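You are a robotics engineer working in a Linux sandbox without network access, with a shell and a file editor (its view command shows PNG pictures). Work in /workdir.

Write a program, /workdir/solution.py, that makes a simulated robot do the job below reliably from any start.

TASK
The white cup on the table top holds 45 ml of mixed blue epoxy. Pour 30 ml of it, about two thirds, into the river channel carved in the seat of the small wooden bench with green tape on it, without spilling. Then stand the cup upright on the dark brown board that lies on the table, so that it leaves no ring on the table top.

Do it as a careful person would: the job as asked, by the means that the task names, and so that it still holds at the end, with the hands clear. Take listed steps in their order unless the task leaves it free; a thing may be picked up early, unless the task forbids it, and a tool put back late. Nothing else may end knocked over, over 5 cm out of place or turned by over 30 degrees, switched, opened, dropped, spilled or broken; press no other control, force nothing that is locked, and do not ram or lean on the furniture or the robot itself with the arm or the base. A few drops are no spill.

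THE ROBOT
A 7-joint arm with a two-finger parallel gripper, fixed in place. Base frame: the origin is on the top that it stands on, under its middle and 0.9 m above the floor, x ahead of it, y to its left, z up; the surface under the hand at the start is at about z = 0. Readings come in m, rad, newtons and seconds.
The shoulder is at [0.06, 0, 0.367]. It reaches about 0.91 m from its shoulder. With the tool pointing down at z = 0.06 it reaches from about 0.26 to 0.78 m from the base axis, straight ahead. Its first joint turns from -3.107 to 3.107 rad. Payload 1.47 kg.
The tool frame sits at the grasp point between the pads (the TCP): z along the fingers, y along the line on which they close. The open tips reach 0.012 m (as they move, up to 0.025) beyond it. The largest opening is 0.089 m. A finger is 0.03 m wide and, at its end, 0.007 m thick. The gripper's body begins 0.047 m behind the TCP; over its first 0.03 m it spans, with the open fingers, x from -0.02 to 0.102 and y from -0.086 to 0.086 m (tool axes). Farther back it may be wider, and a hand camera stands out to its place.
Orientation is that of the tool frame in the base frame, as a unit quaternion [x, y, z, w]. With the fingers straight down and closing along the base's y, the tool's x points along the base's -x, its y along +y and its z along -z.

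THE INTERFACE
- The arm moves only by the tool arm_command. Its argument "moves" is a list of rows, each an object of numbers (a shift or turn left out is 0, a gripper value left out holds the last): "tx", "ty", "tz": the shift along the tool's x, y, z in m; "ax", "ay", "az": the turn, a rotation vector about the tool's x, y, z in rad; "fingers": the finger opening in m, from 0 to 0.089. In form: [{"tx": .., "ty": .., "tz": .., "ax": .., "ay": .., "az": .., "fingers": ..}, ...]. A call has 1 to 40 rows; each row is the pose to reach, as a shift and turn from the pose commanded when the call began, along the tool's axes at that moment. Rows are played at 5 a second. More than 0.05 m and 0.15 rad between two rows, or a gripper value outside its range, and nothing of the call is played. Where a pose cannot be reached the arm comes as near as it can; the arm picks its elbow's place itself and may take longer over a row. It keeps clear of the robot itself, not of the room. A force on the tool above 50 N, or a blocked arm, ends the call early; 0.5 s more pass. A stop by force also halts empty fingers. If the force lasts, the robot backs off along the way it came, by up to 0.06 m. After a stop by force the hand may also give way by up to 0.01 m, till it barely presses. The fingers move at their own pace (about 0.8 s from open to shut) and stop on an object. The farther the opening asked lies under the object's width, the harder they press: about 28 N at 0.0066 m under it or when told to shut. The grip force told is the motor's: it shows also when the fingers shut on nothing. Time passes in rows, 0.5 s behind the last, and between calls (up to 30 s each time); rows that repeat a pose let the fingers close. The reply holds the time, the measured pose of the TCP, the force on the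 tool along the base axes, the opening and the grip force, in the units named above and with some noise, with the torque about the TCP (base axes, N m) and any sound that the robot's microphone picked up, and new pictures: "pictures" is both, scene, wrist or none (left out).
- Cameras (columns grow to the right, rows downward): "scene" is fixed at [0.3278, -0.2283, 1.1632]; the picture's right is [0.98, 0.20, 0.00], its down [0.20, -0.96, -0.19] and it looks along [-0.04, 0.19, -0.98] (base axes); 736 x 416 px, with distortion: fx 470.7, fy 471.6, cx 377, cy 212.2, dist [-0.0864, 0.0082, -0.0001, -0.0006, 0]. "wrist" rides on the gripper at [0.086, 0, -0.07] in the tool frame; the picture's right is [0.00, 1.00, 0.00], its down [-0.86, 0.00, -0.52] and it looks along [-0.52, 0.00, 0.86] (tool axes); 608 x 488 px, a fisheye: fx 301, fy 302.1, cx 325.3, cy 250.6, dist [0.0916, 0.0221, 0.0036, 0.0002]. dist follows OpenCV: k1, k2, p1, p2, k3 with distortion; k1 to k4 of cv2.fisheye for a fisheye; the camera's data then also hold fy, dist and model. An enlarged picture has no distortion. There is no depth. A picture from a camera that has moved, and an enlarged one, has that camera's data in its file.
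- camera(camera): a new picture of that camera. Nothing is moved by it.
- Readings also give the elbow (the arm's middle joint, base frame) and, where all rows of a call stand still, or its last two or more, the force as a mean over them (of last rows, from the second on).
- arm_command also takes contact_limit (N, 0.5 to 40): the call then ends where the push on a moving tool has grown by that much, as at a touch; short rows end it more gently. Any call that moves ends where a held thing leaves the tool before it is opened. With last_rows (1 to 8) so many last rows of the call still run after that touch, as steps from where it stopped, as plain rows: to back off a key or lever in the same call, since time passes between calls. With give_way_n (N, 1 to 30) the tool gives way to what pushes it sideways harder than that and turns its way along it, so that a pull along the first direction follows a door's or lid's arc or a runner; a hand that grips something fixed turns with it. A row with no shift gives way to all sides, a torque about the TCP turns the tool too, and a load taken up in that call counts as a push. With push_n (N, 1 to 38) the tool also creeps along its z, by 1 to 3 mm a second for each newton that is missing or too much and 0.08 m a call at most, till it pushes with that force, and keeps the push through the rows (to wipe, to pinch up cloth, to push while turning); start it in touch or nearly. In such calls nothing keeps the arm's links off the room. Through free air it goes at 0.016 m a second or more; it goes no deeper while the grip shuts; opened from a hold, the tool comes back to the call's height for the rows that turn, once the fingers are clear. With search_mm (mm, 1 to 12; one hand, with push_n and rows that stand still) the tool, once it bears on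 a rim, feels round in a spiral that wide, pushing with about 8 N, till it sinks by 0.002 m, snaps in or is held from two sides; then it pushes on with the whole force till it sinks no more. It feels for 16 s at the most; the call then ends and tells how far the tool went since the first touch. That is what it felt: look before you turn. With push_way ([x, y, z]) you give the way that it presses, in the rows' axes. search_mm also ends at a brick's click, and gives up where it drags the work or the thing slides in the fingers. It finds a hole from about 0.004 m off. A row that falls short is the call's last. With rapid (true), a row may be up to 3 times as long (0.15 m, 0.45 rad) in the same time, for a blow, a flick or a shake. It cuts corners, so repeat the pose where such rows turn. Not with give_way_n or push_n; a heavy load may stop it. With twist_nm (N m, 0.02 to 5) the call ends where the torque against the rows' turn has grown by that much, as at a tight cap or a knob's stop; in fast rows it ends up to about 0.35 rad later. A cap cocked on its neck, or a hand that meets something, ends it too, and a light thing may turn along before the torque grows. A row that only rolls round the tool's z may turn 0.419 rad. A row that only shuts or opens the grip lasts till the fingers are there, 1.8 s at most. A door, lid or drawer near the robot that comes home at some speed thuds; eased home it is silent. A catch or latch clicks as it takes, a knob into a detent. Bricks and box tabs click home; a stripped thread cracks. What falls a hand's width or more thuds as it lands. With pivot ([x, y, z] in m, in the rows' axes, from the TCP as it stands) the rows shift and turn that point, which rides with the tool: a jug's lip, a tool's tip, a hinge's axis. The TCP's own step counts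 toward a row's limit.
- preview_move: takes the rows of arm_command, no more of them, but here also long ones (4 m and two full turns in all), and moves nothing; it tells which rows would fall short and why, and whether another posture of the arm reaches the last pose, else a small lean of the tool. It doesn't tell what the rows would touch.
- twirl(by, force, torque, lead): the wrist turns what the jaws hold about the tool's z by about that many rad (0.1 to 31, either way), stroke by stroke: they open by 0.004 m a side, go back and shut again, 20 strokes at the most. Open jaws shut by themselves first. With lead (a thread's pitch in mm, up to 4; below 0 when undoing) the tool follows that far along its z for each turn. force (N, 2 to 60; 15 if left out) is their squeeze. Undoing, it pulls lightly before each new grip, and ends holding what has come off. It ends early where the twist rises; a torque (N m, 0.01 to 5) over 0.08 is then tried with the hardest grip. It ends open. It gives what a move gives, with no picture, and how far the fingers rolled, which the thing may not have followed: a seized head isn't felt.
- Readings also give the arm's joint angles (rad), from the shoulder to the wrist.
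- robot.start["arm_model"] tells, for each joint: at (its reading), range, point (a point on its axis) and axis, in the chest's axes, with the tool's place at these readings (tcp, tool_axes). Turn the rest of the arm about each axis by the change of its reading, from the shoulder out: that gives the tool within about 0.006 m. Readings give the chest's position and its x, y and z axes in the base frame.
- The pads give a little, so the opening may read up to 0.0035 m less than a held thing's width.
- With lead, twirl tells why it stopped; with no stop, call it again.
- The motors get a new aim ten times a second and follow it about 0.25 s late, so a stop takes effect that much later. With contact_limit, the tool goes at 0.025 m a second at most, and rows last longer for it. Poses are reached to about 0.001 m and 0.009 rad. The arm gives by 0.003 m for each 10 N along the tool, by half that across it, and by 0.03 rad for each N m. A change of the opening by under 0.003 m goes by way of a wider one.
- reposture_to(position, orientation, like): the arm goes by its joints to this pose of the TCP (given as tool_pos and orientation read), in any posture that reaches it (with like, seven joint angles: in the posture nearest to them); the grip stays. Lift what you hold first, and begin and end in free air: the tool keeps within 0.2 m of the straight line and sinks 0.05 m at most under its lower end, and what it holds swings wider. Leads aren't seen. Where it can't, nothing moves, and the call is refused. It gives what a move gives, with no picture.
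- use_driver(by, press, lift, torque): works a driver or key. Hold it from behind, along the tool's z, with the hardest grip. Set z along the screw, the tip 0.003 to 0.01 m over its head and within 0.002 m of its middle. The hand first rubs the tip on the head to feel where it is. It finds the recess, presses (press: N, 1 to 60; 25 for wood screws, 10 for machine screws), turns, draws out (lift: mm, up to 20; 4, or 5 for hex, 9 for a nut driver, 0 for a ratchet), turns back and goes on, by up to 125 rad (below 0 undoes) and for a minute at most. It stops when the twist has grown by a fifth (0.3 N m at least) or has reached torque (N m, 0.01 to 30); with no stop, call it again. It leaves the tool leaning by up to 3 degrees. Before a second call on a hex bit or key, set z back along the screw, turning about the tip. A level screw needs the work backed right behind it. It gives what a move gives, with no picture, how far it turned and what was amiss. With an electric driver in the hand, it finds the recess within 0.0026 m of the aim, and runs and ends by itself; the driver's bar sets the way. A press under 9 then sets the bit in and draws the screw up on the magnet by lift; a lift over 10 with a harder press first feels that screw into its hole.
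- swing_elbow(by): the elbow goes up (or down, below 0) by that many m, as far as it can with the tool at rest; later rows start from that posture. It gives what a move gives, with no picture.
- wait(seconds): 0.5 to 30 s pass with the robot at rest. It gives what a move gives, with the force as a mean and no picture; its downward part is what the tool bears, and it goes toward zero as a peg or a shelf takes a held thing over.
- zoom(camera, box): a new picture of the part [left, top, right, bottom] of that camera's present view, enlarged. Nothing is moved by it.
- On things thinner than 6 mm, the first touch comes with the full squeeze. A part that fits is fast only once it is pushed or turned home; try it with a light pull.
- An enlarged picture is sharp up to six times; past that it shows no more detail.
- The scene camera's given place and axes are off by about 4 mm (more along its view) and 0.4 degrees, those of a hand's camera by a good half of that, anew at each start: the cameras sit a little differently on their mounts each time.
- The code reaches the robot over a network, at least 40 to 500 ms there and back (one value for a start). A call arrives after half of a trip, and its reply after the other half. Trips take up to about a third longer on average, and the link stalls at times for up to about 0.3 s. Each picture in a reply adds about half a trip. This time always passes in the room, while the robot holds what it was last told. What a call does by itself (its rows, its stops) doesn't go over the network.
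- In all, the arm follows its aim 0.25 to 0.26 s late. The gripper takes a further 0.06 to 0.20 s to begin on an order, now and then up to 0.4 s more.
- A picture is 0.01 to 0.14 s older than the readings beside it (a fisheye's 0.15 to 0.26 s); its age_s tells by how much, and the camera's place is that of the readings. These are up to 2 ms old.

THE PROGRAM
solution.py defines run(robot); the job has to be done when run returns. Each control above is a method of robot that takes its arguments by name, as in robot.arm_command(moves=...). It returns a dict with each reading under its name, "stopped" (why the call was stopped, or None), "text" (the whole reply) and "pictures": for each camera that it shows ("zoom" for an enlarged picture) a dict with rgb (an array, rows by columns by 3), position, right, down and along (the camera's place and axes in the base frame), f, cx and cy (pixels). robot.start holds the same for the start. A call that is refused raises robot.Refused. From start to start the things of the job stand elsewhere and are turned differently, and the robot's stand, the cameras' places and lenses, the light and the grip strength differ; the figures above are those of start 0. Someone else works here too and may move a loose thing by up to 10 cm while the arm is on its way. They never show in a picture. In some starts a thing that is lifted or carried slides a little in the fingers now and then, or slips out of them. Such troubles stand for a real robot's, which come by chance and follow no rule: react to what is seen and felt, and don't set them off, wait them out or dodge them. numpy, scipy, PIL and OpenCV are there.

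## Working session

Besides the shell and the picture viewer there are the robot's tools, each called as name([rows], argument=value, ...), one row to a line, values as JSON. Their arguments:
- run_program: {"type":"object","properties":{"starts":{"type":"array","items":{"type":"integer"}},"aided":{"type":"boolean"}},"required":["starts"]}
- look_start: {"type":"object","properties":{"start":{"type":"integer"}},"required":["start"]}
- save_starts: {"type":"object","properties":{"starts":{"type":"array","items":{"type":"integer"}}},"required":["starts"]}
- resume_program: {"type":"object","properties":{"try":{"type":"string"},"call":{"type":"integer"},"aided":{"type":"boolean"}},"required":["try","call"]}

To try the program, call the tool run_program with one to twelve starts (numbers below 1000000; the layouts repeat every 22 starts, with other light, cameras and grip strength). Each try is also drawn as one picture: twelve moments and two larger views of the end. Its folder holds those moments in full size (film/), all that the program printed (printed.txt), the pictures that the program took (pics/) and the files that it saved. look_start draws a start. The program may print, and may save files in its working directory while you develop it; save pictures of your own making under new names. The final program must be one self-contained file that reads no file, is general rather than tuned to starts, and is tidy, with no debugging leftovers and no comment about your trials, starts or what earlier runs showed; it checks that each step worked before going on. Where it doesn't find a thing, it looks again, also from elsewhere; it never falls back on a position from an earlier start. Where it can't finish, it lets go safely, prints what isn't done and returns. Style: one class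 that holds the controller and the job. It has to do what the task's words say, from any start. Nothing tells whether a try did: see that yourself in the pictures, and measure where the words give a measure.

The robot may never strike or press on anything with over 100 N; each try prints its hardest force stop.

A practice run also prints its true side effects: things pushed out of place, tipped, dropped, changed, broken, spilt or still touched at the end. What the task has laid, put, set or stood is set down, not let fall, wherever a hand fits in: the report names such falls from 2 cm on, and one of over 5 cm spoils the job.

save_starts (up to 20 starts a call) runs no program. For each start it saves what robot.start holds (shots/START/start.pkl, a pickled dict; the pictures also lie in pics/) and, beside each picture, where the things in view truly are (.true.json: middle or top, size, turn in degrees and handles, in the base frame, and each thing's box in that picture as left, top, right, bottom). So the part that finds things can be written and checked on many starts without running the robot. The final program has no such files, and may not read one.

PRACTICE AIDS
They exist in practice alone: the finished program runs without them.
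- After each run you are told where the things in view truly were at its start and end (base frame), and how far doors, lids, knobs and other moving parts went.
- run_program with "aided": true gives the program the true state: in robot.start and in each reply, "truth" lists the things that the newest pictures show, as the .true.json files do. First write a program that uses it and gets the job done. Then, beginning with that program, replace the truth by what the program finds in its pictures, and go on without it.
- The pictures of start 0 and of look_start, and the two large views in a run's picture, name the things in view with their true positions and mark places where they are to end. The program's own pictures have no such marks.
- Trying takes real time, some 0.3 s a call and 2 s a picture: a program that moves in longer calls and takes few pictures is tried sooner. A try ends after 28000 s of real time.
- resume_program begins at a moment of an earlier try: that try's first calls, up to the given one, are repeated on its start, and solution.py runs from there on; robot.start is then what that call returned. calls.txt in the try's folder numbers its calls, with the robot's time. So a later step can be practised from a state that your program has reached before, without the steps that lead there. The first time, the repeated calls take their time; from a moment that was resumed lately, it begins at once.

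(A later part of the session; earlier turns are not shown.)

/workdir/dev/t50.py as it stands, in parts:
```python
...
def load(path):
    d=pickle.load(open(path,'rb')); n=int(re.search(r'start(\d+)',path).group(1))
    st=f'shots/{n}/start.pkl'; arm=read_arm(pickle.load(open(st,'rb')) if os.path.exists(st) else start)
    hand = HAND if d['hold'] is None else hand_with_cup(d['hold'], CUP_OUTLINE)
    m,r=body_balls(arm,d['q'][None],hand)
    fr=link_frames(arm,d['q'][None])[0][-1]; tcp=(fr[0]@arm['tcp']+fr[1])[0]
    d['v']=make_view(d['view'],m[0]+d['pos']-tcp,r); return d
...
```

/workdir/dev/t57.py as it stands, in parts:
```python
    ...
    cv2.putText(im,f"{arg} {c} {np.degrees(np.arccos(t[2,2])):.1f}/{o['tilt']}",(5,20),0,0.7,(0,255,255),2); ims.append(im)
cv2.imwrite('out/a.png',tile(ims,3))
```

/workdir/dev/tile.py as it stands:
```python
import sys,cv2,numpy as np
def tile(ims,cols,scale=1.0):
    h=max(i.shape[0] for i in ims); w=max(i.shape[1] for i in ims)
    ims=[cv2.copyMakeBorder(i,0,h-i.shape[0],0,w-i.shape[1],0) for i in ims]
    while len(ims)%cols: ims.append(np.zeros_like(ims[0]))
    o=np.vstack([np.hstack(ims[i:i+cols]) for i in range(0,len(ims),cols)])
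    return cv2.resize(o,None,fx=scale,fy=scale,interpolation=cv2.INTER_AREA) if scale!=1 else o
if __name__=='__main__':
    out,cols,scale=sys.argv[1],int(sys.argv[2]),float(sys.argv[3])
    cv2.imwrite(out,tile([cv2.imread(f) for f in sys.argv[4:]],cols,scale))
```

run_program(starts=[134,113,36,104,3,28,103,116,38], aided=true)

```text
start 134: the program ran to its end; ended at 287 s after 149 calls; force stops 0; side effects: spilled 4 ml or g; something was spilt; picture: runs/049_start134/film.png
truly, at the start (base frame, m): mixing cup middle [0.536, -0.302, 0.047], turned 157.0 degrees; model bench middle [0.721, 0.171, 0.1], turned -109.0 degrees; walnut offcut middle [0.801, -0.317, 0.01], turned -41.0 degrees; long tape strip middle [0.633, 0.133, 0.178], turned -109.0 degrees; short tape strip middle [0.697, 0.302, 0.183], turned -109.0 degrees
truly, at the end (base frame, m): mixing cup middle [0.799, -0.314, 0.066], turned 110.0 degrees; model bench middle [0.721, 0.171, 0.1], turned -109.0 degrees; walnut offcut middle [0.801, -0.317, 0.01], turned -41.0 degrees
truly, parts that move: cam clamp lever turns from 0 (shut) to 90 (open) degrees: 0 at the start, 0 to 0 on the way, 0 at the end; rasp disc turns from 0 (shut) to 360 (open) degrees: 0 at the start, 0 to 0 on the way, 0 at the end; tape tail turns from -8 (shut) to 120 (open) degrees: 0 at the start, 0 to 0 on the way, 0 at the end
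   !! slide 26 53.6 0.0771 0.0762 1.5
   !! stopped 26 stopped in row 11: the held thing left the tool; the command
   !! unclear 48
Trouble: the cup does not show clearly between the fingers.
   at ['attempt:1546', 'finish:1578', 'pour:1467', 'measure_content:1712', 'measure_content:1420', 'gauge_cup:1776', 'gauge_cup:1696', 'gauge_cup:1106']
   !! unclear 53
Trouble: the cup does not show clearly between the fingers.
   at ['attempt:1546', 'finish:1578', 'pour:1457', 'go_over_bench:1716', 'go_over_bench:1401', 'gauge_cup:1776', 'gauge_cup:1696', 'gauge_cup:1106']
   !! unclear 64
   !! unclear 70
   !! unclear 77
LEVEL 10.0 oval 0.001 (108) own 15.0
   volume law 15.0 -> 14.8 reading [(14.7, 84)]
LEVEL 15.1 oval -0.000 (112) own 14.8
Poured about 30 ml into the channel.
The cup stands on the board.

start 113: the program ran to its end; ended at 142 s after 77 calls; force stops 0; side effects: none; picture: runs/049_start113/film.png
truly, at the start (base frame, m): mixing cup middle [0.284, 0.103, 0.047], turned 27.0 degrees; model bench middle [0.49, -0.147, 0.1], turned 83.0 degrees; walnut offcut middle [0.592, 0.207, 0.01], turned -50.0 degrees
truly, at the end (base frame, m): mixing cup middle [0.593, 0.207, 0.066], turned 93.0 degrees; model bench middle [0.49, -0.147, 0.1], turned 83.0 degrees; walnut offcut middle [0.592, 0.207, 0.01], turned -50.0 degrees; long tape strip middle [0.561, -0.095, 0.178], turned 83.0 degrees
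truly, parts that move: rasp disc turns from 0 (shut) to 360 (open) degrees: 0 at the start, 0 to 0 on the way, 0 at the end; cam clamp lever turns from 0 (shut) to 90 (open) degrees: 0 at the start, 0 to 0 on the way, 0 at the end
   volume law 16.6 -> 16.2 reading [(15.8, 67)]
LEVEL 15.5 oval 0.000 (120) own 16.2
Poured about 29 ml into the channel.
The cup stands on the board.

start 36: the program ran to its end; ended at 136 s after 72 calls; force stops 0; side effects: none; picture: runs/049_start36/film.png
truly, at the start (base frame, m): mixing cup middle [0.465, 0.027, 0.047], turned 48.0 degrees; model bench middle [0.336, -0.379, 0.1], turned 72.0 degrees; walnut offcut middle [0.292, 0.319, 0.01], turned 72.0 degrees; long tape strip middle [0.423, -0.339, 0.178], turned 72.0 degrees
truly, at the end (base frame, m): mixing cup middle [0.294, 0.32, 0.066], turned 63.0 degrees; model bench middle [0.336, -0.379, 0.1], turned 72.0 degrees; walnut offcut middle [0.292, 0.319, 0.01], turned 72.0 degrees
truly, parts that move: rasp disc turns from 0 (shut) to 360 (open) degrees: 0 at the start, 0 to 0 on the way, 0 at the end; cam clamp lever turns from 0 (shut) to 90 (open) degrees: 0 at the start, 0 to 0 on the way, 0 at the end; tape tail turns from -8 (shut) to 120 (open) degrees: 0 at the start, 0 to 0 on the way, 0 at the end; glove drawer slides from 0 (shut) to 380 (open) mm: 0 at the start, 0 to 0 on the way, 0 at the end
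   volume law 16.8 -> 16.4 reading [(16.0, 80)]
LEVEL None own 16.4
Poured about 29 ml into the channel.
The cup stands on the board.

start 104: the program ran to its end; ended at 164 s after 82 calls; force stops 0; side effects: none; picture: runs/049_start104/film.png
truly, at the start (base frame, m): mixing cup middle [0.239, 0.287, 0.047], turned -141.0 degrees; model bench middle [0.49, 0.183, 0.1], turned 129.0 degrees; walnut offcut middle [0.266, 0.615, 0.01], turned 90.0 degrees; long tape strip middle [0.501, 0.27, 0.178], turned 129.0 degrees
truly, at the end (base frame, m): mixing cup middle [0.227, 0.614, 0.066], turned -75.0 degrees; model bench middle [0.49, 0.183, 0.1], turned 129.0 degrees; walnut offcut middle [0.266, 0.615, 0.01], turned 90.0 degrees
truly, parts that move: cam clamp lever turns from 0 (shut) to 90 (open) degrees: 0 at the start, 0 to 0 on the way, 0 at the end; rasp disc turns from 0 (shut) to 360 (open) degrees: 0 at the start, 0 to 0 on the way, 0 at the end; grinder switch slides from 0 (shut) to 12 (open) mm: 0 at the start, 0 to 0 on the way, 0 at the end; tape tail turns from -8 (shut) to 120 (open) degrees: 0 at the start, 0 to 0 on the way, 0 at the end
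   volume law 14.5 -> 13.4 reading [(12.2, 56)]
LEVEL 13.0 oval -0.001 (120) own 13.4
Poured about 32 ml into the channel.
The cup stands on the board.

start 3: the program ran to its end; ended at 151 s after 77 calls; force stops 0; side effects: none; picture: runs/049_start3/film.png
truly, at the start (base frame, m): mixing cup middle [0.284, 0.103, 0.047], turned 27.0 degrees; model bench middle [0.49, -0.147, 0.1], turned 83.0 degrees; walnut offcut middle [0.592, 0.207, 0.01], turned -50.0 degrees; long tape strip middle [0.561, -0.095, 0.178], turned 83.0 degrees; short tape strip middle [0.541, -0.268, 0.183], turned 83.0 degrees
truly, at the end (base frame, m): mixing cup middle [0.591, 0.205, 0.066], turned 93.0 degrees; model bench middle [0.49, -0.147, 0.1], turned 83.0 degrees; walnut offcut middle [0.592, 0.207, 0.01], turned -50.0 degrees; long tape strip middle [0.561, -0.095, 0.178], turned 83.0 degrees
truly, parts that move: rasp disc turns from 0 (shut) to 360 (open) degrees: 0 at the start, 0 to 0 on the way, 0 at the end; grinder switch slides from 0 (shut) to 12 (open) mm: 0 at the start, 0 to 0 on the way, 0 at the end; cam clamp lever turns from 0 (shut) to 90 (open) degrees: 0 at the start, 0 to 0 on the way, 0 at the end
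   volume law 15.3 -> 16.1 reading [(17.0, 54)]
LEVEL 16.4 oval 0.000 (120) own 16.1
Poured about 29 ml into the channel.
The cup stands on the board.

start 28: the program ran to its end; ended at 151 s after 83 calls; force stops 0; side effects: none; picture: runs/049_start28/film.png
truly, at the start (base frame, m): mixing cup middle [0.48, 0.026, 0.047], turned -2.0 degrees; model bench middle [0.549, 0.484, 0.1], turned 51.0 degrees; walnut offcut middle [0.853, 0.26, 0.01], turned 121.0 degrees
truly, at the end (base frame, m): mixing cup middle [0.825, 0.242, 0.066], turned -66.0 degrees; model bench middle [0.549, 0.484, 0.1], turned 51.0 degrees; walnut offcut middle [0.853, 0.26, 0.01], turned 120.0 degrees; short tape strip middle [0.531, 0.353, 0.183], turned 51.0 degrees; long tape strip middle [0.63, 0.497, 0.178], turned 51.0 degrees
truly, parts that move: rasp disc turns from 0 (shut) to 360 (open) degrees: 0 at the start, 0 to 0 on the way, 0 at the end; cam clamp lever turns from 0 (shut) to 90 (open) degrees: 0 at the start, 0 to 0 on the way, 0 at the end; grinder switch slides from 0 (shut) to 12 (open) mm: 0 at the start, 0 to 0 on the way, 0 at the end; tape tail turns from -8 (shut) to 120 (open) degrees: 0 at the start, 0 to 0 on the way, 0 at the end
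   volume law 16.8 -> 15.1 reading [(13.3, 79)]
LEVEL 10.0 oval -0.001 (114) own 15.1
Poured about 30 ml into the channel.
The cup stands on the board.

start 103: the program ran to its end; ended at 157 s after 79 calls; force stops 0; side effects: none; picture: runs/049_start103/film.png
truly, at the start (base frame, m): mixing cup middle [0.473, -0.227, 0.047], turned 47.0 degrees; model bench middle [0.879, -0.205, 0.1], turned -108.0 degrees; walnut offcut middle [0.659, -0.563, 0.01], turned 116.0 degrees; rasp disc middle [0.333, -0.107, 0.101], turned to 0.0 degrees (shut 0.0, open 360.0)
truly, at the end (base frame, m): mixing cup middle [0.644, -0.57, 0.066], turned -42.0 degrees; model bench middle [0.879, -0.205, 0.1], turned -108.0 degrees; walnut offcut middle [0.659, -0.563, 0.01], turned 116.0 degrees; long tape strip middle [0.792, -0.244, 0.178], turned -108.0 degrees
truly, parts that move: rasp disc turns from 0 (shut) to 360 (open) degrees: 0 at the start, 0 to 0 on the way, 0 at the end; cam clamp lever turns from 0 (shut) to 90 (open) degrees: 0 at the start, 0 to 0 on the way, 0 at the end; grinder switch slides from 0 (shut) to 12 (open) mm: 0 at the start, 0 to 0 on the way, 0 at the end
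   volume law 14.0 -> 14.6 reading [(15.2, 95)]
LEVEL 15.4 oval 0.001 (120) own 14.6
Poured about 30 ml into the channel.
The cup stands on the board.

start 116: the program ran to its end; ended at 204 s after 104 calls; force stops 0; side effects: none; picture: runs/049_start116/film.png
truly, at the start (base frame, m): mixing cup middle [0.48, 0.026, 0.047], turned -2.0 degrees; model bench middle [0.55, 0.484, 0.1], turned 51.0 degrees; walnut offcut middle [0.854, 0.259, 0.01], turned 120.0 degrees; rasp disc middle [0.276, 0.053, 0.101], turned to 0.0 degrees (shut 0.0, open 360.0)
truly, at the end (base frame, m): mixing cup middle [0.816, 0.242, 0.066], turned -67.0 degrees; model bench middle [0.55, 0.484, 0.1], turned 51.0 degrees; walnut offcut middle [0.854, 0.259, 0.01], turned 120.0 degrees; short tape strip middle [0.531, 0.353, 0.183], turned 51.0 degrees; long tape strip middle [0.63, 0.497, 0.178], turned 51.0 degrees
truly, parts that move: rasp disc turns from 0 (shut) to 360 (open) degrees: 0 at the start, 0 to 0 on the way, 0 at the end; cam clamp lever turns from 0 (shut) to 90 (open) degrees: 0 at the start, 0 to 0 on the way, 0 at the end; grinder switch slides from 0 (shut) to 12 (open) mm: 0 at the start, 0 to 0 on the way, 0 at the end; tape tail turns from -8 (shut) to 120 (open) degrees: 0 at the start, 0 to 0 on the way, 0 at the end
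   volume law 16.6 -> 18.3 reading [(20.1, 110)]
   volume law 15.7 -> 16.5 reading [(17.2, 94)]
   !! slide 89 182.4 0.0769 0.0762 1.3
LEVEL 17.9 oval -0.001 (117) own 16.5
Poured about 29 ml into the channel.
The cup stands on the board.

start 38: the program ran to its end; ended at 154 s after 78 calls; force stops 0; side effects: none; picture: runs/049_start38/film.png
truly, at the start (base frame, m): mixing cup middle [0.239, 0.287, 0.047], turned -141.0 degrees; model bench middle [0.49, 0.183, 0.1], turned 129.0 degrees; walnut offcut middle [0.266, 0.615, 0.01], turned 90.0 degrees; long tape strip middle [0.501, 0.27, 0.178], turned 129.0 degrees; short tape strip middle [0.612, 0.136, 0.183], turned 129.0 degrees
truly, at the end (base frame, m): mixing cup middle [0.241, 0.615, 0.066], turned -80.0 degrees; model bench middle [0.49, 0.183, 0.1], turned 129.0 degrees; walnut offcut middle [0.266, 0.615, 0.01], turned 90.0 degrees
truly, parts that move: clamp drawer slides from 0 (shut) to 380 (open) mm: 0 at the start, 0 to 0 on the way, 0 at the end; cam clamp lever turns from 0 (shut) to 90 (open) degrees: 0 at the start, 0 to 0 on the way, 0 at the end; rasp disc turns from 0 (shut) to 360 (open) degrees: 0 at the start, 0 to 0 on the way, 0 at the end; tape tail turns from -8 (shut) to 120 (open) degrees: 0 at the start, 0 to 0 on the way, 0 at the end
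   volume law 15.0 -> 14.9 reading [(14.7, 84)]
   !! slide 63 133.8 0.0773 0.0766 1.7
LEVEL 15.3 oval -0.001 (120) own 14.9
Poured about 30 ml into the channel.
The cup stands on the board.
```

```bash
cd /workdir && cut -c1-175 runs/049_start134/say.txt | head -60; echo; cut -c1-175 runs/049_start28/say.txt
```

```text
[  2    0.0] look_round ('cup', 'bench', 'board') lost set() cam 0.50 [ 2.4  0.2 -0.6] | gap 0.0889 f 0.1 | cup [  8.8 -16.2  -0. ] bench -1.1 2.8 0.3 board 0.8 2.2 -0.2
[  3   11.3] above total 1.66 cost 0.29 pitch 16 facing 42 dq [-0.02 -0.05  0.04  0.   -0.06 -0.02  0.04] | gap 0.0889 f 0.0 | cup [  8.8 -16.2  -0. ] bench -1.1 2.8 0.3 board
[  5   11.3] look_round ('cup', 'bench', 'board') lost set() cam 0.50 [ 2.4  0.2 -0.6] | gap 0.0889 f 0.0 | cup [ 2.  -2.9 -0. ] bench -0.9 -2.2 -0.0 board 1.0 2.3 -0.2
[  8   19.1] centre_cup | gap 0.0889 f 0.0 | cup [-0.2 -1.7 -0. ] bench -0.9 -2.2 -0.0 board 1.0 2.3 -0.2
[ 10   27.9] gauge hold [-9.7 -0.6 58.9] up [ 0.962  0.004 -0.275] | gap 0.0889 f 0.0 | held [-0.8 -2.2 -0.7] tilt 0.2/0 bench -0.9 -2.2 -0.0 board 1.0 2.3 -0.2
[ 14   33.6] grip 0.0760 | gap 0.0771 f 2.7 | cup [-2.8 -1.  -0. ] bench -0.9 -2.2 -0.0 board 1.0 2.3 -0.2
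[ 17   38.6] gauge hold [-11.1   1.   59.4] up [ 0.961  0.004 -0.278] | gap 0.0771 f 3.1 | held [-0.5 -1.9 -1.4] tilt 0.5/0 bench -0.9 -2.2 -0.0 board 1.0 2.3 -0.2
[ 20   38.6] look_round ('bench',) lost set() cam 0.50 [ 2.4  0.2 -0.6] | gap 0.0771 f 3.1 | held [-0.5 -1.9 -1.4] tilt 0.5/0 bench -0.9 -2.2 0.3 board 1.0 2.3 -0.2
[ 23   47.6] look_round ('bench',) lost set() cam 0.50 [ 2.4  0.2 -0.6] | gap 0.0771 f 2.0 | held [-2.1 -3.  -0.7] tilt 0.1/3 bench -0.9 -2.2 0.3 board 1.0 2.3 -0.2
[ 23   47.6] over cost 1.00 share 0.36 side 90 dq [-0.    0.03 -0.02  0.   -0.01  0.01  0.04] | gap 0.0771 f 2.0 | held [-2.1 -3.  -0.7] tilt 0.1/3 bench -0.9 -2.2 0.3 board 1
[ 24   47.6] gauge hold [-13.1   0.7  57.8] up [ 0.972  0.008 -0.235] | gap 0.0771 f 2.0 | held [-0.9 -2.  -0.6] tilt 2.7/3 bench -0.9 -2.2 0.3 board 1.0 2.3 -0.2
[ 28   55.6] gauge hold [-15.9   0.9  57.8] up [ 0.989  0.038 -0.14 ] | gap 0.0762 f 1.8 | held [-1.3 -2.4  0.7] tilt 43.6/44 bench -0.9 -2.2 0.3 board 1.0 2.3 -0.2
[ 29   55.6] recheck bench wrist | gap 0.0762 f 1.8 | held [-1.3 -2.4  0.7] tilt 43.6/44 bench 1.6 1.8 1.1 board 1.0 2.3 -0.2
[ 32   63.7] gauge hold [-15.8   0.4  58. ] up [ 0.99   0.038 -0.138] | gap 0.0762 f 1.1 | held [-1.5 -1.9  0.2] tilt 64.0/64 bench 1.6 1.8 1.1 board 1.0 2.3 -0.2
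[ 35   79.9] tilt 77.8 | gap 0.0762 f 1.3 | held [-1.6 -1.8  0.7] tilt 77.8/78 bench 1.6 1.8 1.1 board 1.0 2.3 -0.2
[ 37   81.5] gauge hold [-28.    0.7 109.8] up [ 0.984  0.033 -0.173] | gap 0.0762 f 1.3 | held [ 33.  -40.3  -9.4] tilt 78.0/78 bench 1.6 1.8 1.1 board 1.0 2.3 -0.2
[ 39   89.0] tilt 79.8 | gap 0.0762 f 1.9 | held [ 31.2 -41.7  -7.7] tilt 79.8/80 bench 1.6 1.8 1.1 board 1.0 2.3 -0.2
[ 41   97.7] gauge hold [-27.7   0.6 109. ] up [ 0.985  0.032 -0.169] | gap 0.0762 f 1.0 | held [ 30.4 -41.3  -7.6] tilt 79.9/80 bench 1.6 1.8 1.1 board 1.0 2.3 -0.2
[ 48  113.3] unclear | gap 0.0762 f 1.2 | held [  9.6   3.8 -51.4] tilt 0.2/1 bench 1.6 1.8 1.1 board 1.0 2.3 -0.2
[ 51  123.2] recovered | gap 0.0762 f 1.3 | held [  9.    3.8 -51.6] tilt 0.2/1 bench 1.6 1.8 1.1 board 1.0 2.3 -0.2
[ 53  123.2] unclear | gap 0.0762 f 1.3 | held [  9.    3.8 -51.6] tilt 0.2/1 bench 1.6 1.8 1.1 board 1.0 2.3 -0.2
[ 56  132.0] recovered | gap 0.0762 f 0.9 | held [  9.    3.2 -51.1] tilt 0.3/1 bench 1.6 1.8 1.1 board 1.0 2.3 -0.2
[ 58  132.0] look_round ('board',) lost set() cam 0.50 [ 2.4  0.2 -0.6] | gap 0.0762 f 0.9 | held [  9.    3.2 -51.1] tilt 0.3/1 bench 1.6 1.8 1.1 board 1.0 2.3 -0.2
[ 61  138.9] look_round ('board',) lost set() cam 0.50 [ 2.4  0.2 -0.6] | gap 0.0762 f 1.3 | held [  4.1   0.2 -51.9] tilt 5.9/7 bench 1.6 1.8 1.1 board -0.3 2.5 -0.4
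[ 64  143.5] unclear | gap 0.0762 f 1.0 | held [  3.6  -0.2 -51.9] tilt 6.3/8 bench 1.6 1.8 1.1 board -0.3 2.5 -0.4
[ 67  143.5] recheck board scene | gap 0.0762 f 1.0 | held [  3.6  -0.2 -51.9] tilt 6.3/8 bench 1.6 1.8 1.1 board -0.3 2.0 -0.0
[ 70  152.6] unclear | gap 0.0762 f 1.2 | held [  4.1   0.6 -52.6] tilt 6.4/8 bench 1.6 1.8 1.1 board -0.3 2.0 -0.0
[ 73  152.6] recheck board scene | gap 0.0762 f 1.2 | held [  4.1   0.6 -52.6] tilt 6.4/8 bench 1.6 1.8 1.1 board -0.8 1.5 0.1
[ 73  152.6] set_down [ 0.8005 -0.3152  0.019 ] | gap 0.0762 f 1.2 | held [  4.1   0.6 -52.6] tilt 6.4/8 bench 1.6 1.8 1.1 board -0.8 1.5 0.1
[ 77  165.4] unclear | gap 0.0762 f 1.2 | held [  3.7   0.3 -52.2] tilt 6.3/8 bench 1.6 1.8 1.1 board -0.8 1.5 0.1
[ 81  176.4] grip 0.0890 | gap 0.0887 f 0.0 | cup [13.7  4.   0. ] bench 1.6 1.8 1.1 board -0.8 1.5 0.1
[ 82  178.8] down | gap 0.0887 f 0.2 | cup [13.7  4.   0. ] bench 1.6 1.8 1.1 board -0.8 1.5 0.1
[ 85  180.7] centre_cup | gap 0.0887 f 0.0 | cup [0.1 0.3 0. ] bench 1.6 1.8 1.1 board -0.8 1.5 0.1
[ 86  180.7] recheck board wrist | gap 0.0887 f 0.0 | cup [0.1 0.3 0. ] bench 1.6 1.8 1.1 board 1.7 1.0 -0.2
[ 94  191.7] look_round ('cup', 'bench', 'board') lost set() cam 0.53 [ 4.  -1.8  0. ] | gap 0.0887 f 0.2 | cup [4.7 2.  0. ] bench -1.4 -2.2 0.3 board 2.2 2.5 -0.4
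[ 95  202.5] above total 1.62 cost 0.22 pitch 16 facing 7 dq [-0.03 -0.02  0.04 -0.01 -0.02 -0.02 -0.01] | gap 0.0887 f 0.1 | cup [4.7 2.  0. ] bench -1.4 -2.2 0.3 board 2.2 2
[ 97  202.5] look_round ('cup', 'bench', 'board') lost set() cam 0.54 [ 2.8 -1.3  0.4] | gap 0.0887 f 0.1 | cup [4.8 1.3 0. ] bench -1.4 -2.2 0.3 board 2.2 2.5 -0.4
[100  209.6] centre_cup | gap 0.0887 f 0.1 | cup [-0.5 -0.2  0. ] bench -1.4 -2.2 0.3 board 2.2 2.5 -0.4
[102  218.2] gauge hold [-8.2 -0.2 59.2] up [ 0.961  0.004 -0.278] | gap 0.0887 f 0.1 | held [-0.6  0.2 -0.6] tilt 0.3/0 bench -1.4 -2.2 0.3 board 2.2 2.5 -0.4
[106  223.9] grip 0.0760 | gap 0.0774 f 2.9 | cup [-1.7  0.4 -1. ] bench -1.4 -2.2 0.3 board 2.2 2.5 -0.4
[109  228.8] gauge hold [-10.7  -0.1  58.6] up [ 0.961  0.01  -0.277] | gap 0.0774 f 2.3 | held [-0.4 -0.1 -0.9] tilt 0.5/0 bench -1.4 -2.2 0.3 board 2.2 2.5 -0.4
[112  228.8] look_round ('bench',) lost set() cam 0.54 [ 2.8 -1.3  0.4] | gap 0.0774 f 2.3 | held [-0.4 -0.1 -0.9] tilt 0.5/0 bench -1.4 -2.2 0.3 board 2.2 2.5 -0.4
[115  239.3] look_round ('bench',) lost set() cam 0.54 [ 2.8 -1.3  0.4] | gap 0.0774 f 2.4 | held [ 0.1 -0.6 -0.7] tilt 0.2/1 bench -0.9 -2.2 -0.2 board 2.2 2.5 -0.4
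[115  239.3] over cost 1.07 share 0.44 side -90 dq [ 0.02  0.01 -0.02 -0.    0.01  0.    0.  ] | gap 0.0774 f 2.4 | held [ 0.1 -0.6 -0.7] tilt 0.2/1 bench -0.9 -2.2 -0.2 board
[117  245.2] gauge hold [-10.3  -0.5  59.1] up [ 0.96   0.01  -0.279] | gap 0.0774 f 2.4 | held [-0.4 -0.4 -1.2] tilt 0.4/1 bench -0.9 -2.2 -0.2 board 2.2 2.5 -0.4
[119  245.2] VOLUME 15.0 -> 14.8 | gap 0.0774 f 2.4 | held [-0.4 -0.4 -1.2] tilt 0.4/1 bench -0.9 -2.2 -0.2 board 2.2 2.5 -0.4
[121  245.2] look_round ('board',) lost set() cam 0.54 [ 2.8 -1.3  0.4] | gap 0.0774 f 2.4 | held [-0.4 -0.4 -1.2] tilt 0.4/1 bench -0.9 -2.2 -0.2 board 1.0 2.3 -0.2
[124  254.1] look_round ('board',) lost set() cam 0.54 [ 2.8 -1.3  0.4] | gap 0.0774 f 1.9 | held [-0.9 -0.2 -1.9] tilt 0.2/1 bench -0.9 -2.2 -0.2 board 1.0 2.3 -0.2
[126  258.6] gauge hold [-10.6   0.1  59.8] up [ 0.961  0.004 -0.278] | gap 0.0774 f 2.0 | held [ 0.   0.2 -1.9] tilt 0.2/1 bench -0.9 -2.2 -0.2 board 1.0 2.3 -0.2
[128  258.6] recheck board scene | gap 0.0774 f 2.0 | held [ 0.   0.2 -1.9] tilt 0.2/1 bench -0.9 -2.2 -0.2 board 1.0 2.3 -0.2
[130  261.4] gauge hold [-10.9  -0.1  59.2] up [ 0.961  0.004 -0.278] | gap 0.0774 f 2.3 | held [ 0.1 -0.2 -1.5] tilt 0.2/1 bench -0.9 -2.2 -0.2 board 1.0 2.3 -0.2
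[132  261.4] recheck board scene | gap 0.0774 f 2.3 | held [ 0.1 -0.2 -1.5] tilt 0.2/1 bench -0.9 -2.2 -0.2 board 1.0 2.3 -0.2
[132  261.4] set_down [ 0.7999 -0.3147  0.019 ] | gap 0.0774 f 2.3 | held [ 0.1 -0.2 -1.5] tilt 0.2/1 bench -0.9 -2.2 -0.2 board 1.0 2.3 -0.2
[135  267.7] gauge hold [-11.1  -0.3  58.1] up [ 0.959  0.011 -0.283] | gap 0.0774 f 2.5 | held [-0.7 -0.3 -1.3] tilt 0.2/0 bench -0.9 -2.2 -0.2 board 1.0 2.3 -0.2
[138  271.9] grip 0.0890 | gap 0.0889 f 0.1 | cup [ 1.4 -0.1  0. ] bench -0.9 -2.2 -0.2 board 1.0 2.3 -0.2
[139  274.3] down | gap 0.0889 f 0.1 | cup [ 1.4 -0.1  0. ] bench -0.9 -2.2 -0.2 board 1.0 2.3 -0.2
[142  276.2] centre_cup | gap 0.0889 f 0.0 | cup [ 0.3 -0.5  0. ] bench -0.9 -2.2 -0.2 board 1.0 2.3 -0.2
[143  276.2] recheck board wrist | gap 0.0889 f 0.0 | cup [ 0.3 -0.5  0. ] bench -0.9 -2.2 -0.2 board -0.5 -0.2 0.1
[149  287.1] end | gap 0.0889 f 0.1 | cup [ 0.3 -0.5  0. ] bench -0.9 -2.2 -0.2 board -0.5 -0.2 0.1

[  2    0.0] look_round ('cup', 'bench', 'board') lost set() cam 0.37 [ 1.6  3.  -0.2] | gap 0.0889 f 0.0 | cup [-9.3  2.8 -0. ] bench -2.8 7.8 0.1 board 9.8 -0.3 -0.6
[  3   11.7] above total 1.70 cost 0.30 pitch 16 facing 124 dq [ 0.   -0.01 -0.02  0.    0.01 -0.   -0.01] | gap 0.0889 f 0.2 | cup [-9.3  2.8 -0. ] bench -2.8 7.8 0.1 board 9
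[  5   11.7] look_round ('cup', 'bench', 'board') lost set() cam 0.41 [0.3 1.9 0.3] | gap 0.0889 f 0.2 | cup [-2.9 -1.2 -0. ] bench -6.2 1.0 0.3 board 9.7 -0.2 -0.6
[  8   19.7] centre_cup | gap 0.0889 f 0.1 | cup [-0.1  0.3 -0. ] bench -6.2 1.0 0.3 board 9.7 -0.2 -0.6
[ 10   28.5] gauge hold [-9.   0.2 59.1] up [ 0.963  0.007 -0.271] | gap 0.0889 f 0.1 | held [ 0.4  0.4 -0.2] tilt 0.5/0 bench -6.2 1.0 0.3 board 9.7 -0.2 -0.6
[ 14   34.4] grip 0.0760 | gap 0.0769 f 2.2 | cup [ 0.4  0.  -0. ] bench -6.2 1.0 0.3 board 9.7 -0.2 -0.6
[ 17   39.3] gauge hold [-10.3   0.1  57.1] up [ 0.965  0.003 -0.263] | gap 0.0765 f 1.4 | held [ 0.5 -0.3 -0.3] tilt 0.6/0 bench -6.2 1.0 0.3 board 9.7 -0.2 -0.6
[ 20   39.3] look_round ('bench',) lost set() cam 0.49 [0.9 2.4 0.8] | gap 0.0765 f 1.4 | held [ 0.5 -0.3 -0.3] tilt 0.6/0 bench -6.2 1.0 0.3 board 9.7 -0.2 -0.6
[ 23   47.5] look_round ('bench',) lost set() cam 0.49 [0.9 2.4 0.8] | gap 0.0765 f 1.4 | held [ 0.5 -0.  -0.2] tilt 0.1/1 bench -6.2 1.0 0.3 board 9.7 -0.2 -0.6
[ 23   47.5] over cost 0.92 share 0.44 side -90 dq [-0.   -0.   -0.01  0.    0.01  0.   -0.01] | gap 0.0765 f 1.4 | held [ 0.5 -0.  -0.2] tilt 0.1/1 bench -6.2 1.0 0.3 board 9
[ 24   47.5] gauge hold [-10.3   0.1  57. ] up [ 0.965 -0.001 -0.261] | gap 0.0765 f 1.4 | held [ 0.6 -0.  -0.1] tilt 0.3/1 bench -6.2 1.0 0.3 board 9.7 -0.2 -0.6
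[ 27   54.4] gauge hold [-10.4   0.2  56.1] up [ 0.965 -0.    -0.262] | gap 0.0765 f 0.9 | held [1.1 0.7 0.2] tilt 44.9/45 bench -6.2 1.0 0.3 board 9.7 -0.2 -0.6
[ 29   54.4] recheck bench hidden | gap 0.0765 f 0.9 | held [1.1 0.7 0.2] tilt 44.9/45 bench -6.2 1.0 0.3 board 9.7 -0.2 -0.6
[ 32   59.6] gauge hold [-10.3  -0.2  56.5] up [ 0.964  0.004 -0.268] | gap 0.0765 f 1.7 | held [ 0.4  0.5 -0.3] tilt 64.4/64 bench -6.2 1.0 0.3 board 9.7 -0.2 -0.6
[ 35   73.0] tilt 77.8 | gap 0.0765 f 1.5 | held [ 0.1 -0.2  0.3] tilt 77.5/77 bench -6.2 1.0 0.3 board 9.7 -0.2 -0.6
[ 37   74.6] gauge hold [-8.9  0.2 55.6] up [ 0.97  -0.008 -0.244] | gap 0.0765 f 1.1 | held [ 1.6 -0.   0.1] tilt 76.7/77 bench -6.2 1.0 0.3 board 9.7 -0.2 -0.6
[ 39   81.3] tilt 79.8 | gap 0.0765 f 1.5 | held [ 2.1 -0.8  0.1] tilt 80.0/80 bench -6.2 1.0 0.3 board 9.7 -0.2 -0.6
[ 41   90.0] gauge hold [-8.9  0.5 55.4] up [ 0.969 -0.021 -0.246] | gap 0.0765 f 2.1 | held [ 2.2 -0.5 -0.2] tilt 79.3/80 bench -6.2 1.0 0.3 board 9.7 -0.2 -0.6
[ 47  105.3] gauge hold [-10.4   0.1  57. ] up [ 0.965 -0.005 -0.263] | gap 0.0765 f 0.9 | held [0.4 0.5 0.5] tilt 1.6/2 bench -6.2 1.0 0.3 board 9.7 -0.2 -0.6
[ 51  110.6] gauge hold [-10.5   0.   57. ] up [ 0.964 -0.003 -0.265] | gap 0.0765 f 1.2 | held [ 0.2 -0.2  0.5] tilt 0.3/0 bench -6.2 1.0 0.3 board 9.7 -0.2 -0.6
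[ 53  110.6] VOLUME 16.8 -> 15.1 | gap 0.0765 f 1.2 | held [ 0.2 -0.2  0.5] tilt 0.3/0 bench -6.2 1.0 0.3 board 9.7 -0.2 -0.6
[ 55  110.6] look_round ('board',) lost set() cam 0.49 [0.9 2.4 0.8] | gap 0.0765 f 1.2 | held [ 0.2 -0.2  0.5] tilt 0.3/0 bench -6.2 1.0 0.3 board 12.9 -0.5 -0.9
[ 58  118.1] look_round ('board',) lost set() cam 0.49 [0.9 2.4 0.8] | gap 0.0765 f 1.8 | held [ 0.3  0.1 -0.3] tilt 0.5/0 bench -6.2 1.0 0.3 board 12.9 -0.5 -0.9
[ 60  122.6] gauge hold [-11.    0.5  56.9] up [ 0.965  0.005 -0.264] | gap 0.0765 f 1.7 | held [ 0.6  0.3 -0.3] tilt 0.7/0 bench -6.2 1.0 0.3 board 12.9 -0.5 -0.9
[ 62  122.6] recheck board scene | gap 0.0765 f 1.7 | held [ 1.6  0.3 -0.3] tilt 0.7/0 bench -6.2 1.0 0.3 board 9.9 -0.4 -0.7
[ 64  125.5] gauge hold [-11.2   0.5  57.4] up [ 0.965  0.003 -0.262] | gap 0.0765 f 1.6 | held [ 0.8  0.8 -0.1] tilt 0.7/0 bench -6.2 1.0 0.3 board 9.9 -0.4 -0.7
[ 66  125.5] recheck board scene | gap 0.0765 f 1.6 | held [ 0.8  0.8 -0.1] tilt 0.7/0 bench -6.2 1.0 0.3 board 9.9 0.1 -0.7
[ 66  125.5] set_down [0.8247 0.2432 0.019 ] | gap 0.0765 f 1.6 | held [ 0.8  0.8 -0.1] tilt 0.7/0 bench -6.2 1.0 0.3 board 9.9 0.1 -0.7
[ 69  131.6] gauge hold [-10.8   0.6  56.3] up [ 0.965 -0.004 -0.262] | gap 0.0765 f 0.8 | held [0.5 0.5 0.5] tilt 0.6/0 bench -6.2 1.0 0.3 board 9.9 0.2 0.3
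[ 72  135.8] grip 0.0890 | gap 0.0886 f 0.1 | cup [0.1 0.2 0. ] bench -6.2 1.0 0.3 board 9.9 0.2 0.3
[ 73  138.2] down | gap 0.0886 f 0.1 | cup [0.1 0.2 0. ] bench -6.2 1.0 0.3 board 9.9 0.2 0.3
[ 76  140.1] centre_cup | gap 0.0886 f 0.1 | cup [0.1 0.3 0. ] bench -6.2 1.0 0.3 board 9.9 0.2 0.3
[ 77  140.1] recheck board wrist | gap 0.0886 f 0.1 | cup [0.1 0.3 0. ] bench -6.2 1.0 0.3 board 1.4 -0.3 0.9
[ 83  150.9] end | gap 0.0886 f 0.2 | cup [0.1 0.3 0. ] bench -6.2 1.0 0.3 board 1.4 -0.3 0.9
```

```bash
cd /workdir && python3 - <<'E'
import sys; sys.path.insert(0,'dev')
import pickle,glob,cv2,numpy as np
from tile import tile
ims=[]
for r,ns in (('134',(90,147)),('28',(81,53)),('103',(77,)),('104',(80,))):
    for n in ns:
        for k in (n,n+1,n-1):
            try: d=pickle.load(open(f'runs/049_start{r}/v{k:03d}.pkl','rb'))
            except FileNotFoundError: continue
            if d['box'] is not None: break
        im=d['view']['rgb'][:,:,::-1].copy(); print(r,k,im.shape,d['box'])
        cv2.putText(im,f'{r}:{k}',(5,20),0,0.7,(0,255,255),2); ims.append(im)
cv2.imwrite('out/a.png',tile(ims,3))
E
```

```text
134 91 (608, 608, 3) [283, 244, 377, 338]
134 148 (608, 608, 3) [278, 240, 374, 336]
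28 82 (608, 608, 3) [271, 239, 366, 335]
28 53 (608, 608, 3) [241, 309, 398, 458]
103 78 (608, 608, 3) [274, 238, 371, 336]
104 81 (608, 608, 3) [277, 237, 372, 333]
```

View /workdir/out/a.png

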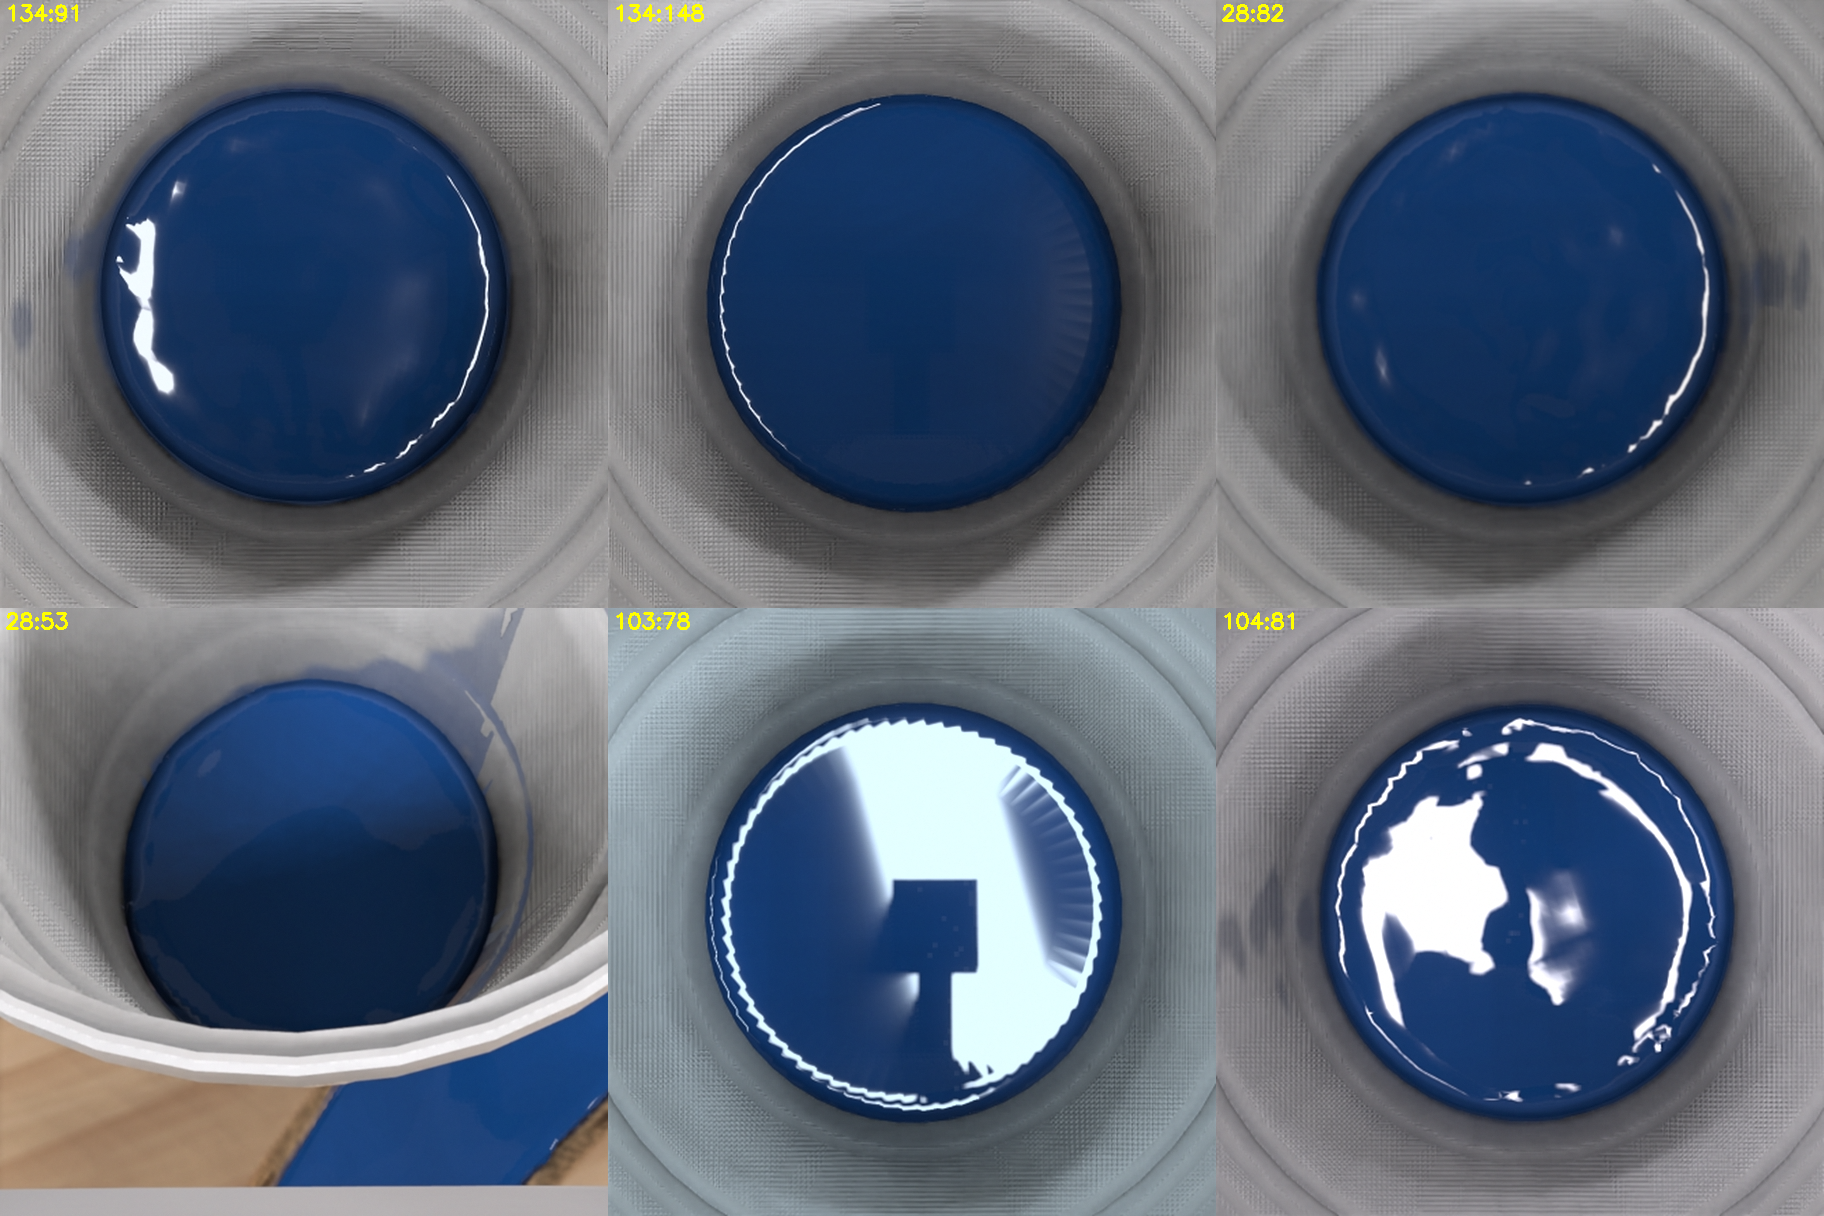

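```bash
cd /workdir && python3 - <<'E'
import sys; sys.path.insert(0,'dev')
import pickle,glob,cv2,numpy as np
from tile import tile
ims=[]
for r in ('134','113','36','104','28','103'):
    best=None
    for p in sorted(glob.glob(f'runs/049_start{r}/v*.pkl')):
        d=pickle.load(open(p,'rb'))
        if d['box'] is not None and d['hold'] is not None and d['truth']['mixing cup']['tilt']>(60 if r=='134' else 75):
            best=d; break
    im=d['view']['rgb'][:,:,::-1].copy(); print(p,im.shape,d['box'])
    cv2.putText(im,p[9:],(5,20),0,0.7,(0,255,255),2); ims.append(im)
cv2.imwrite('out/a.png',tile(ims,3))
E
```

```text
runs/049_start134/v033.pkl (608, 608, 3) [163, 178, 491, 412]
runs/049_start113/v037.pkl (608, 608, 3) [139, 164, 506, 459]
runs/049_start36/v037.pkl (608, 608, 3) [149, 175, 508, 484]
runs/049_start104/v037.pkl (608, 608, 3) [143, 169, 503, 474]
runs/049_start28/v038.pkl (608, 608, 3) [133, 171, 500, 475]
runs/049_start103/v038.pkl (608, 608, 3) [135, 166, 523, 487]
```

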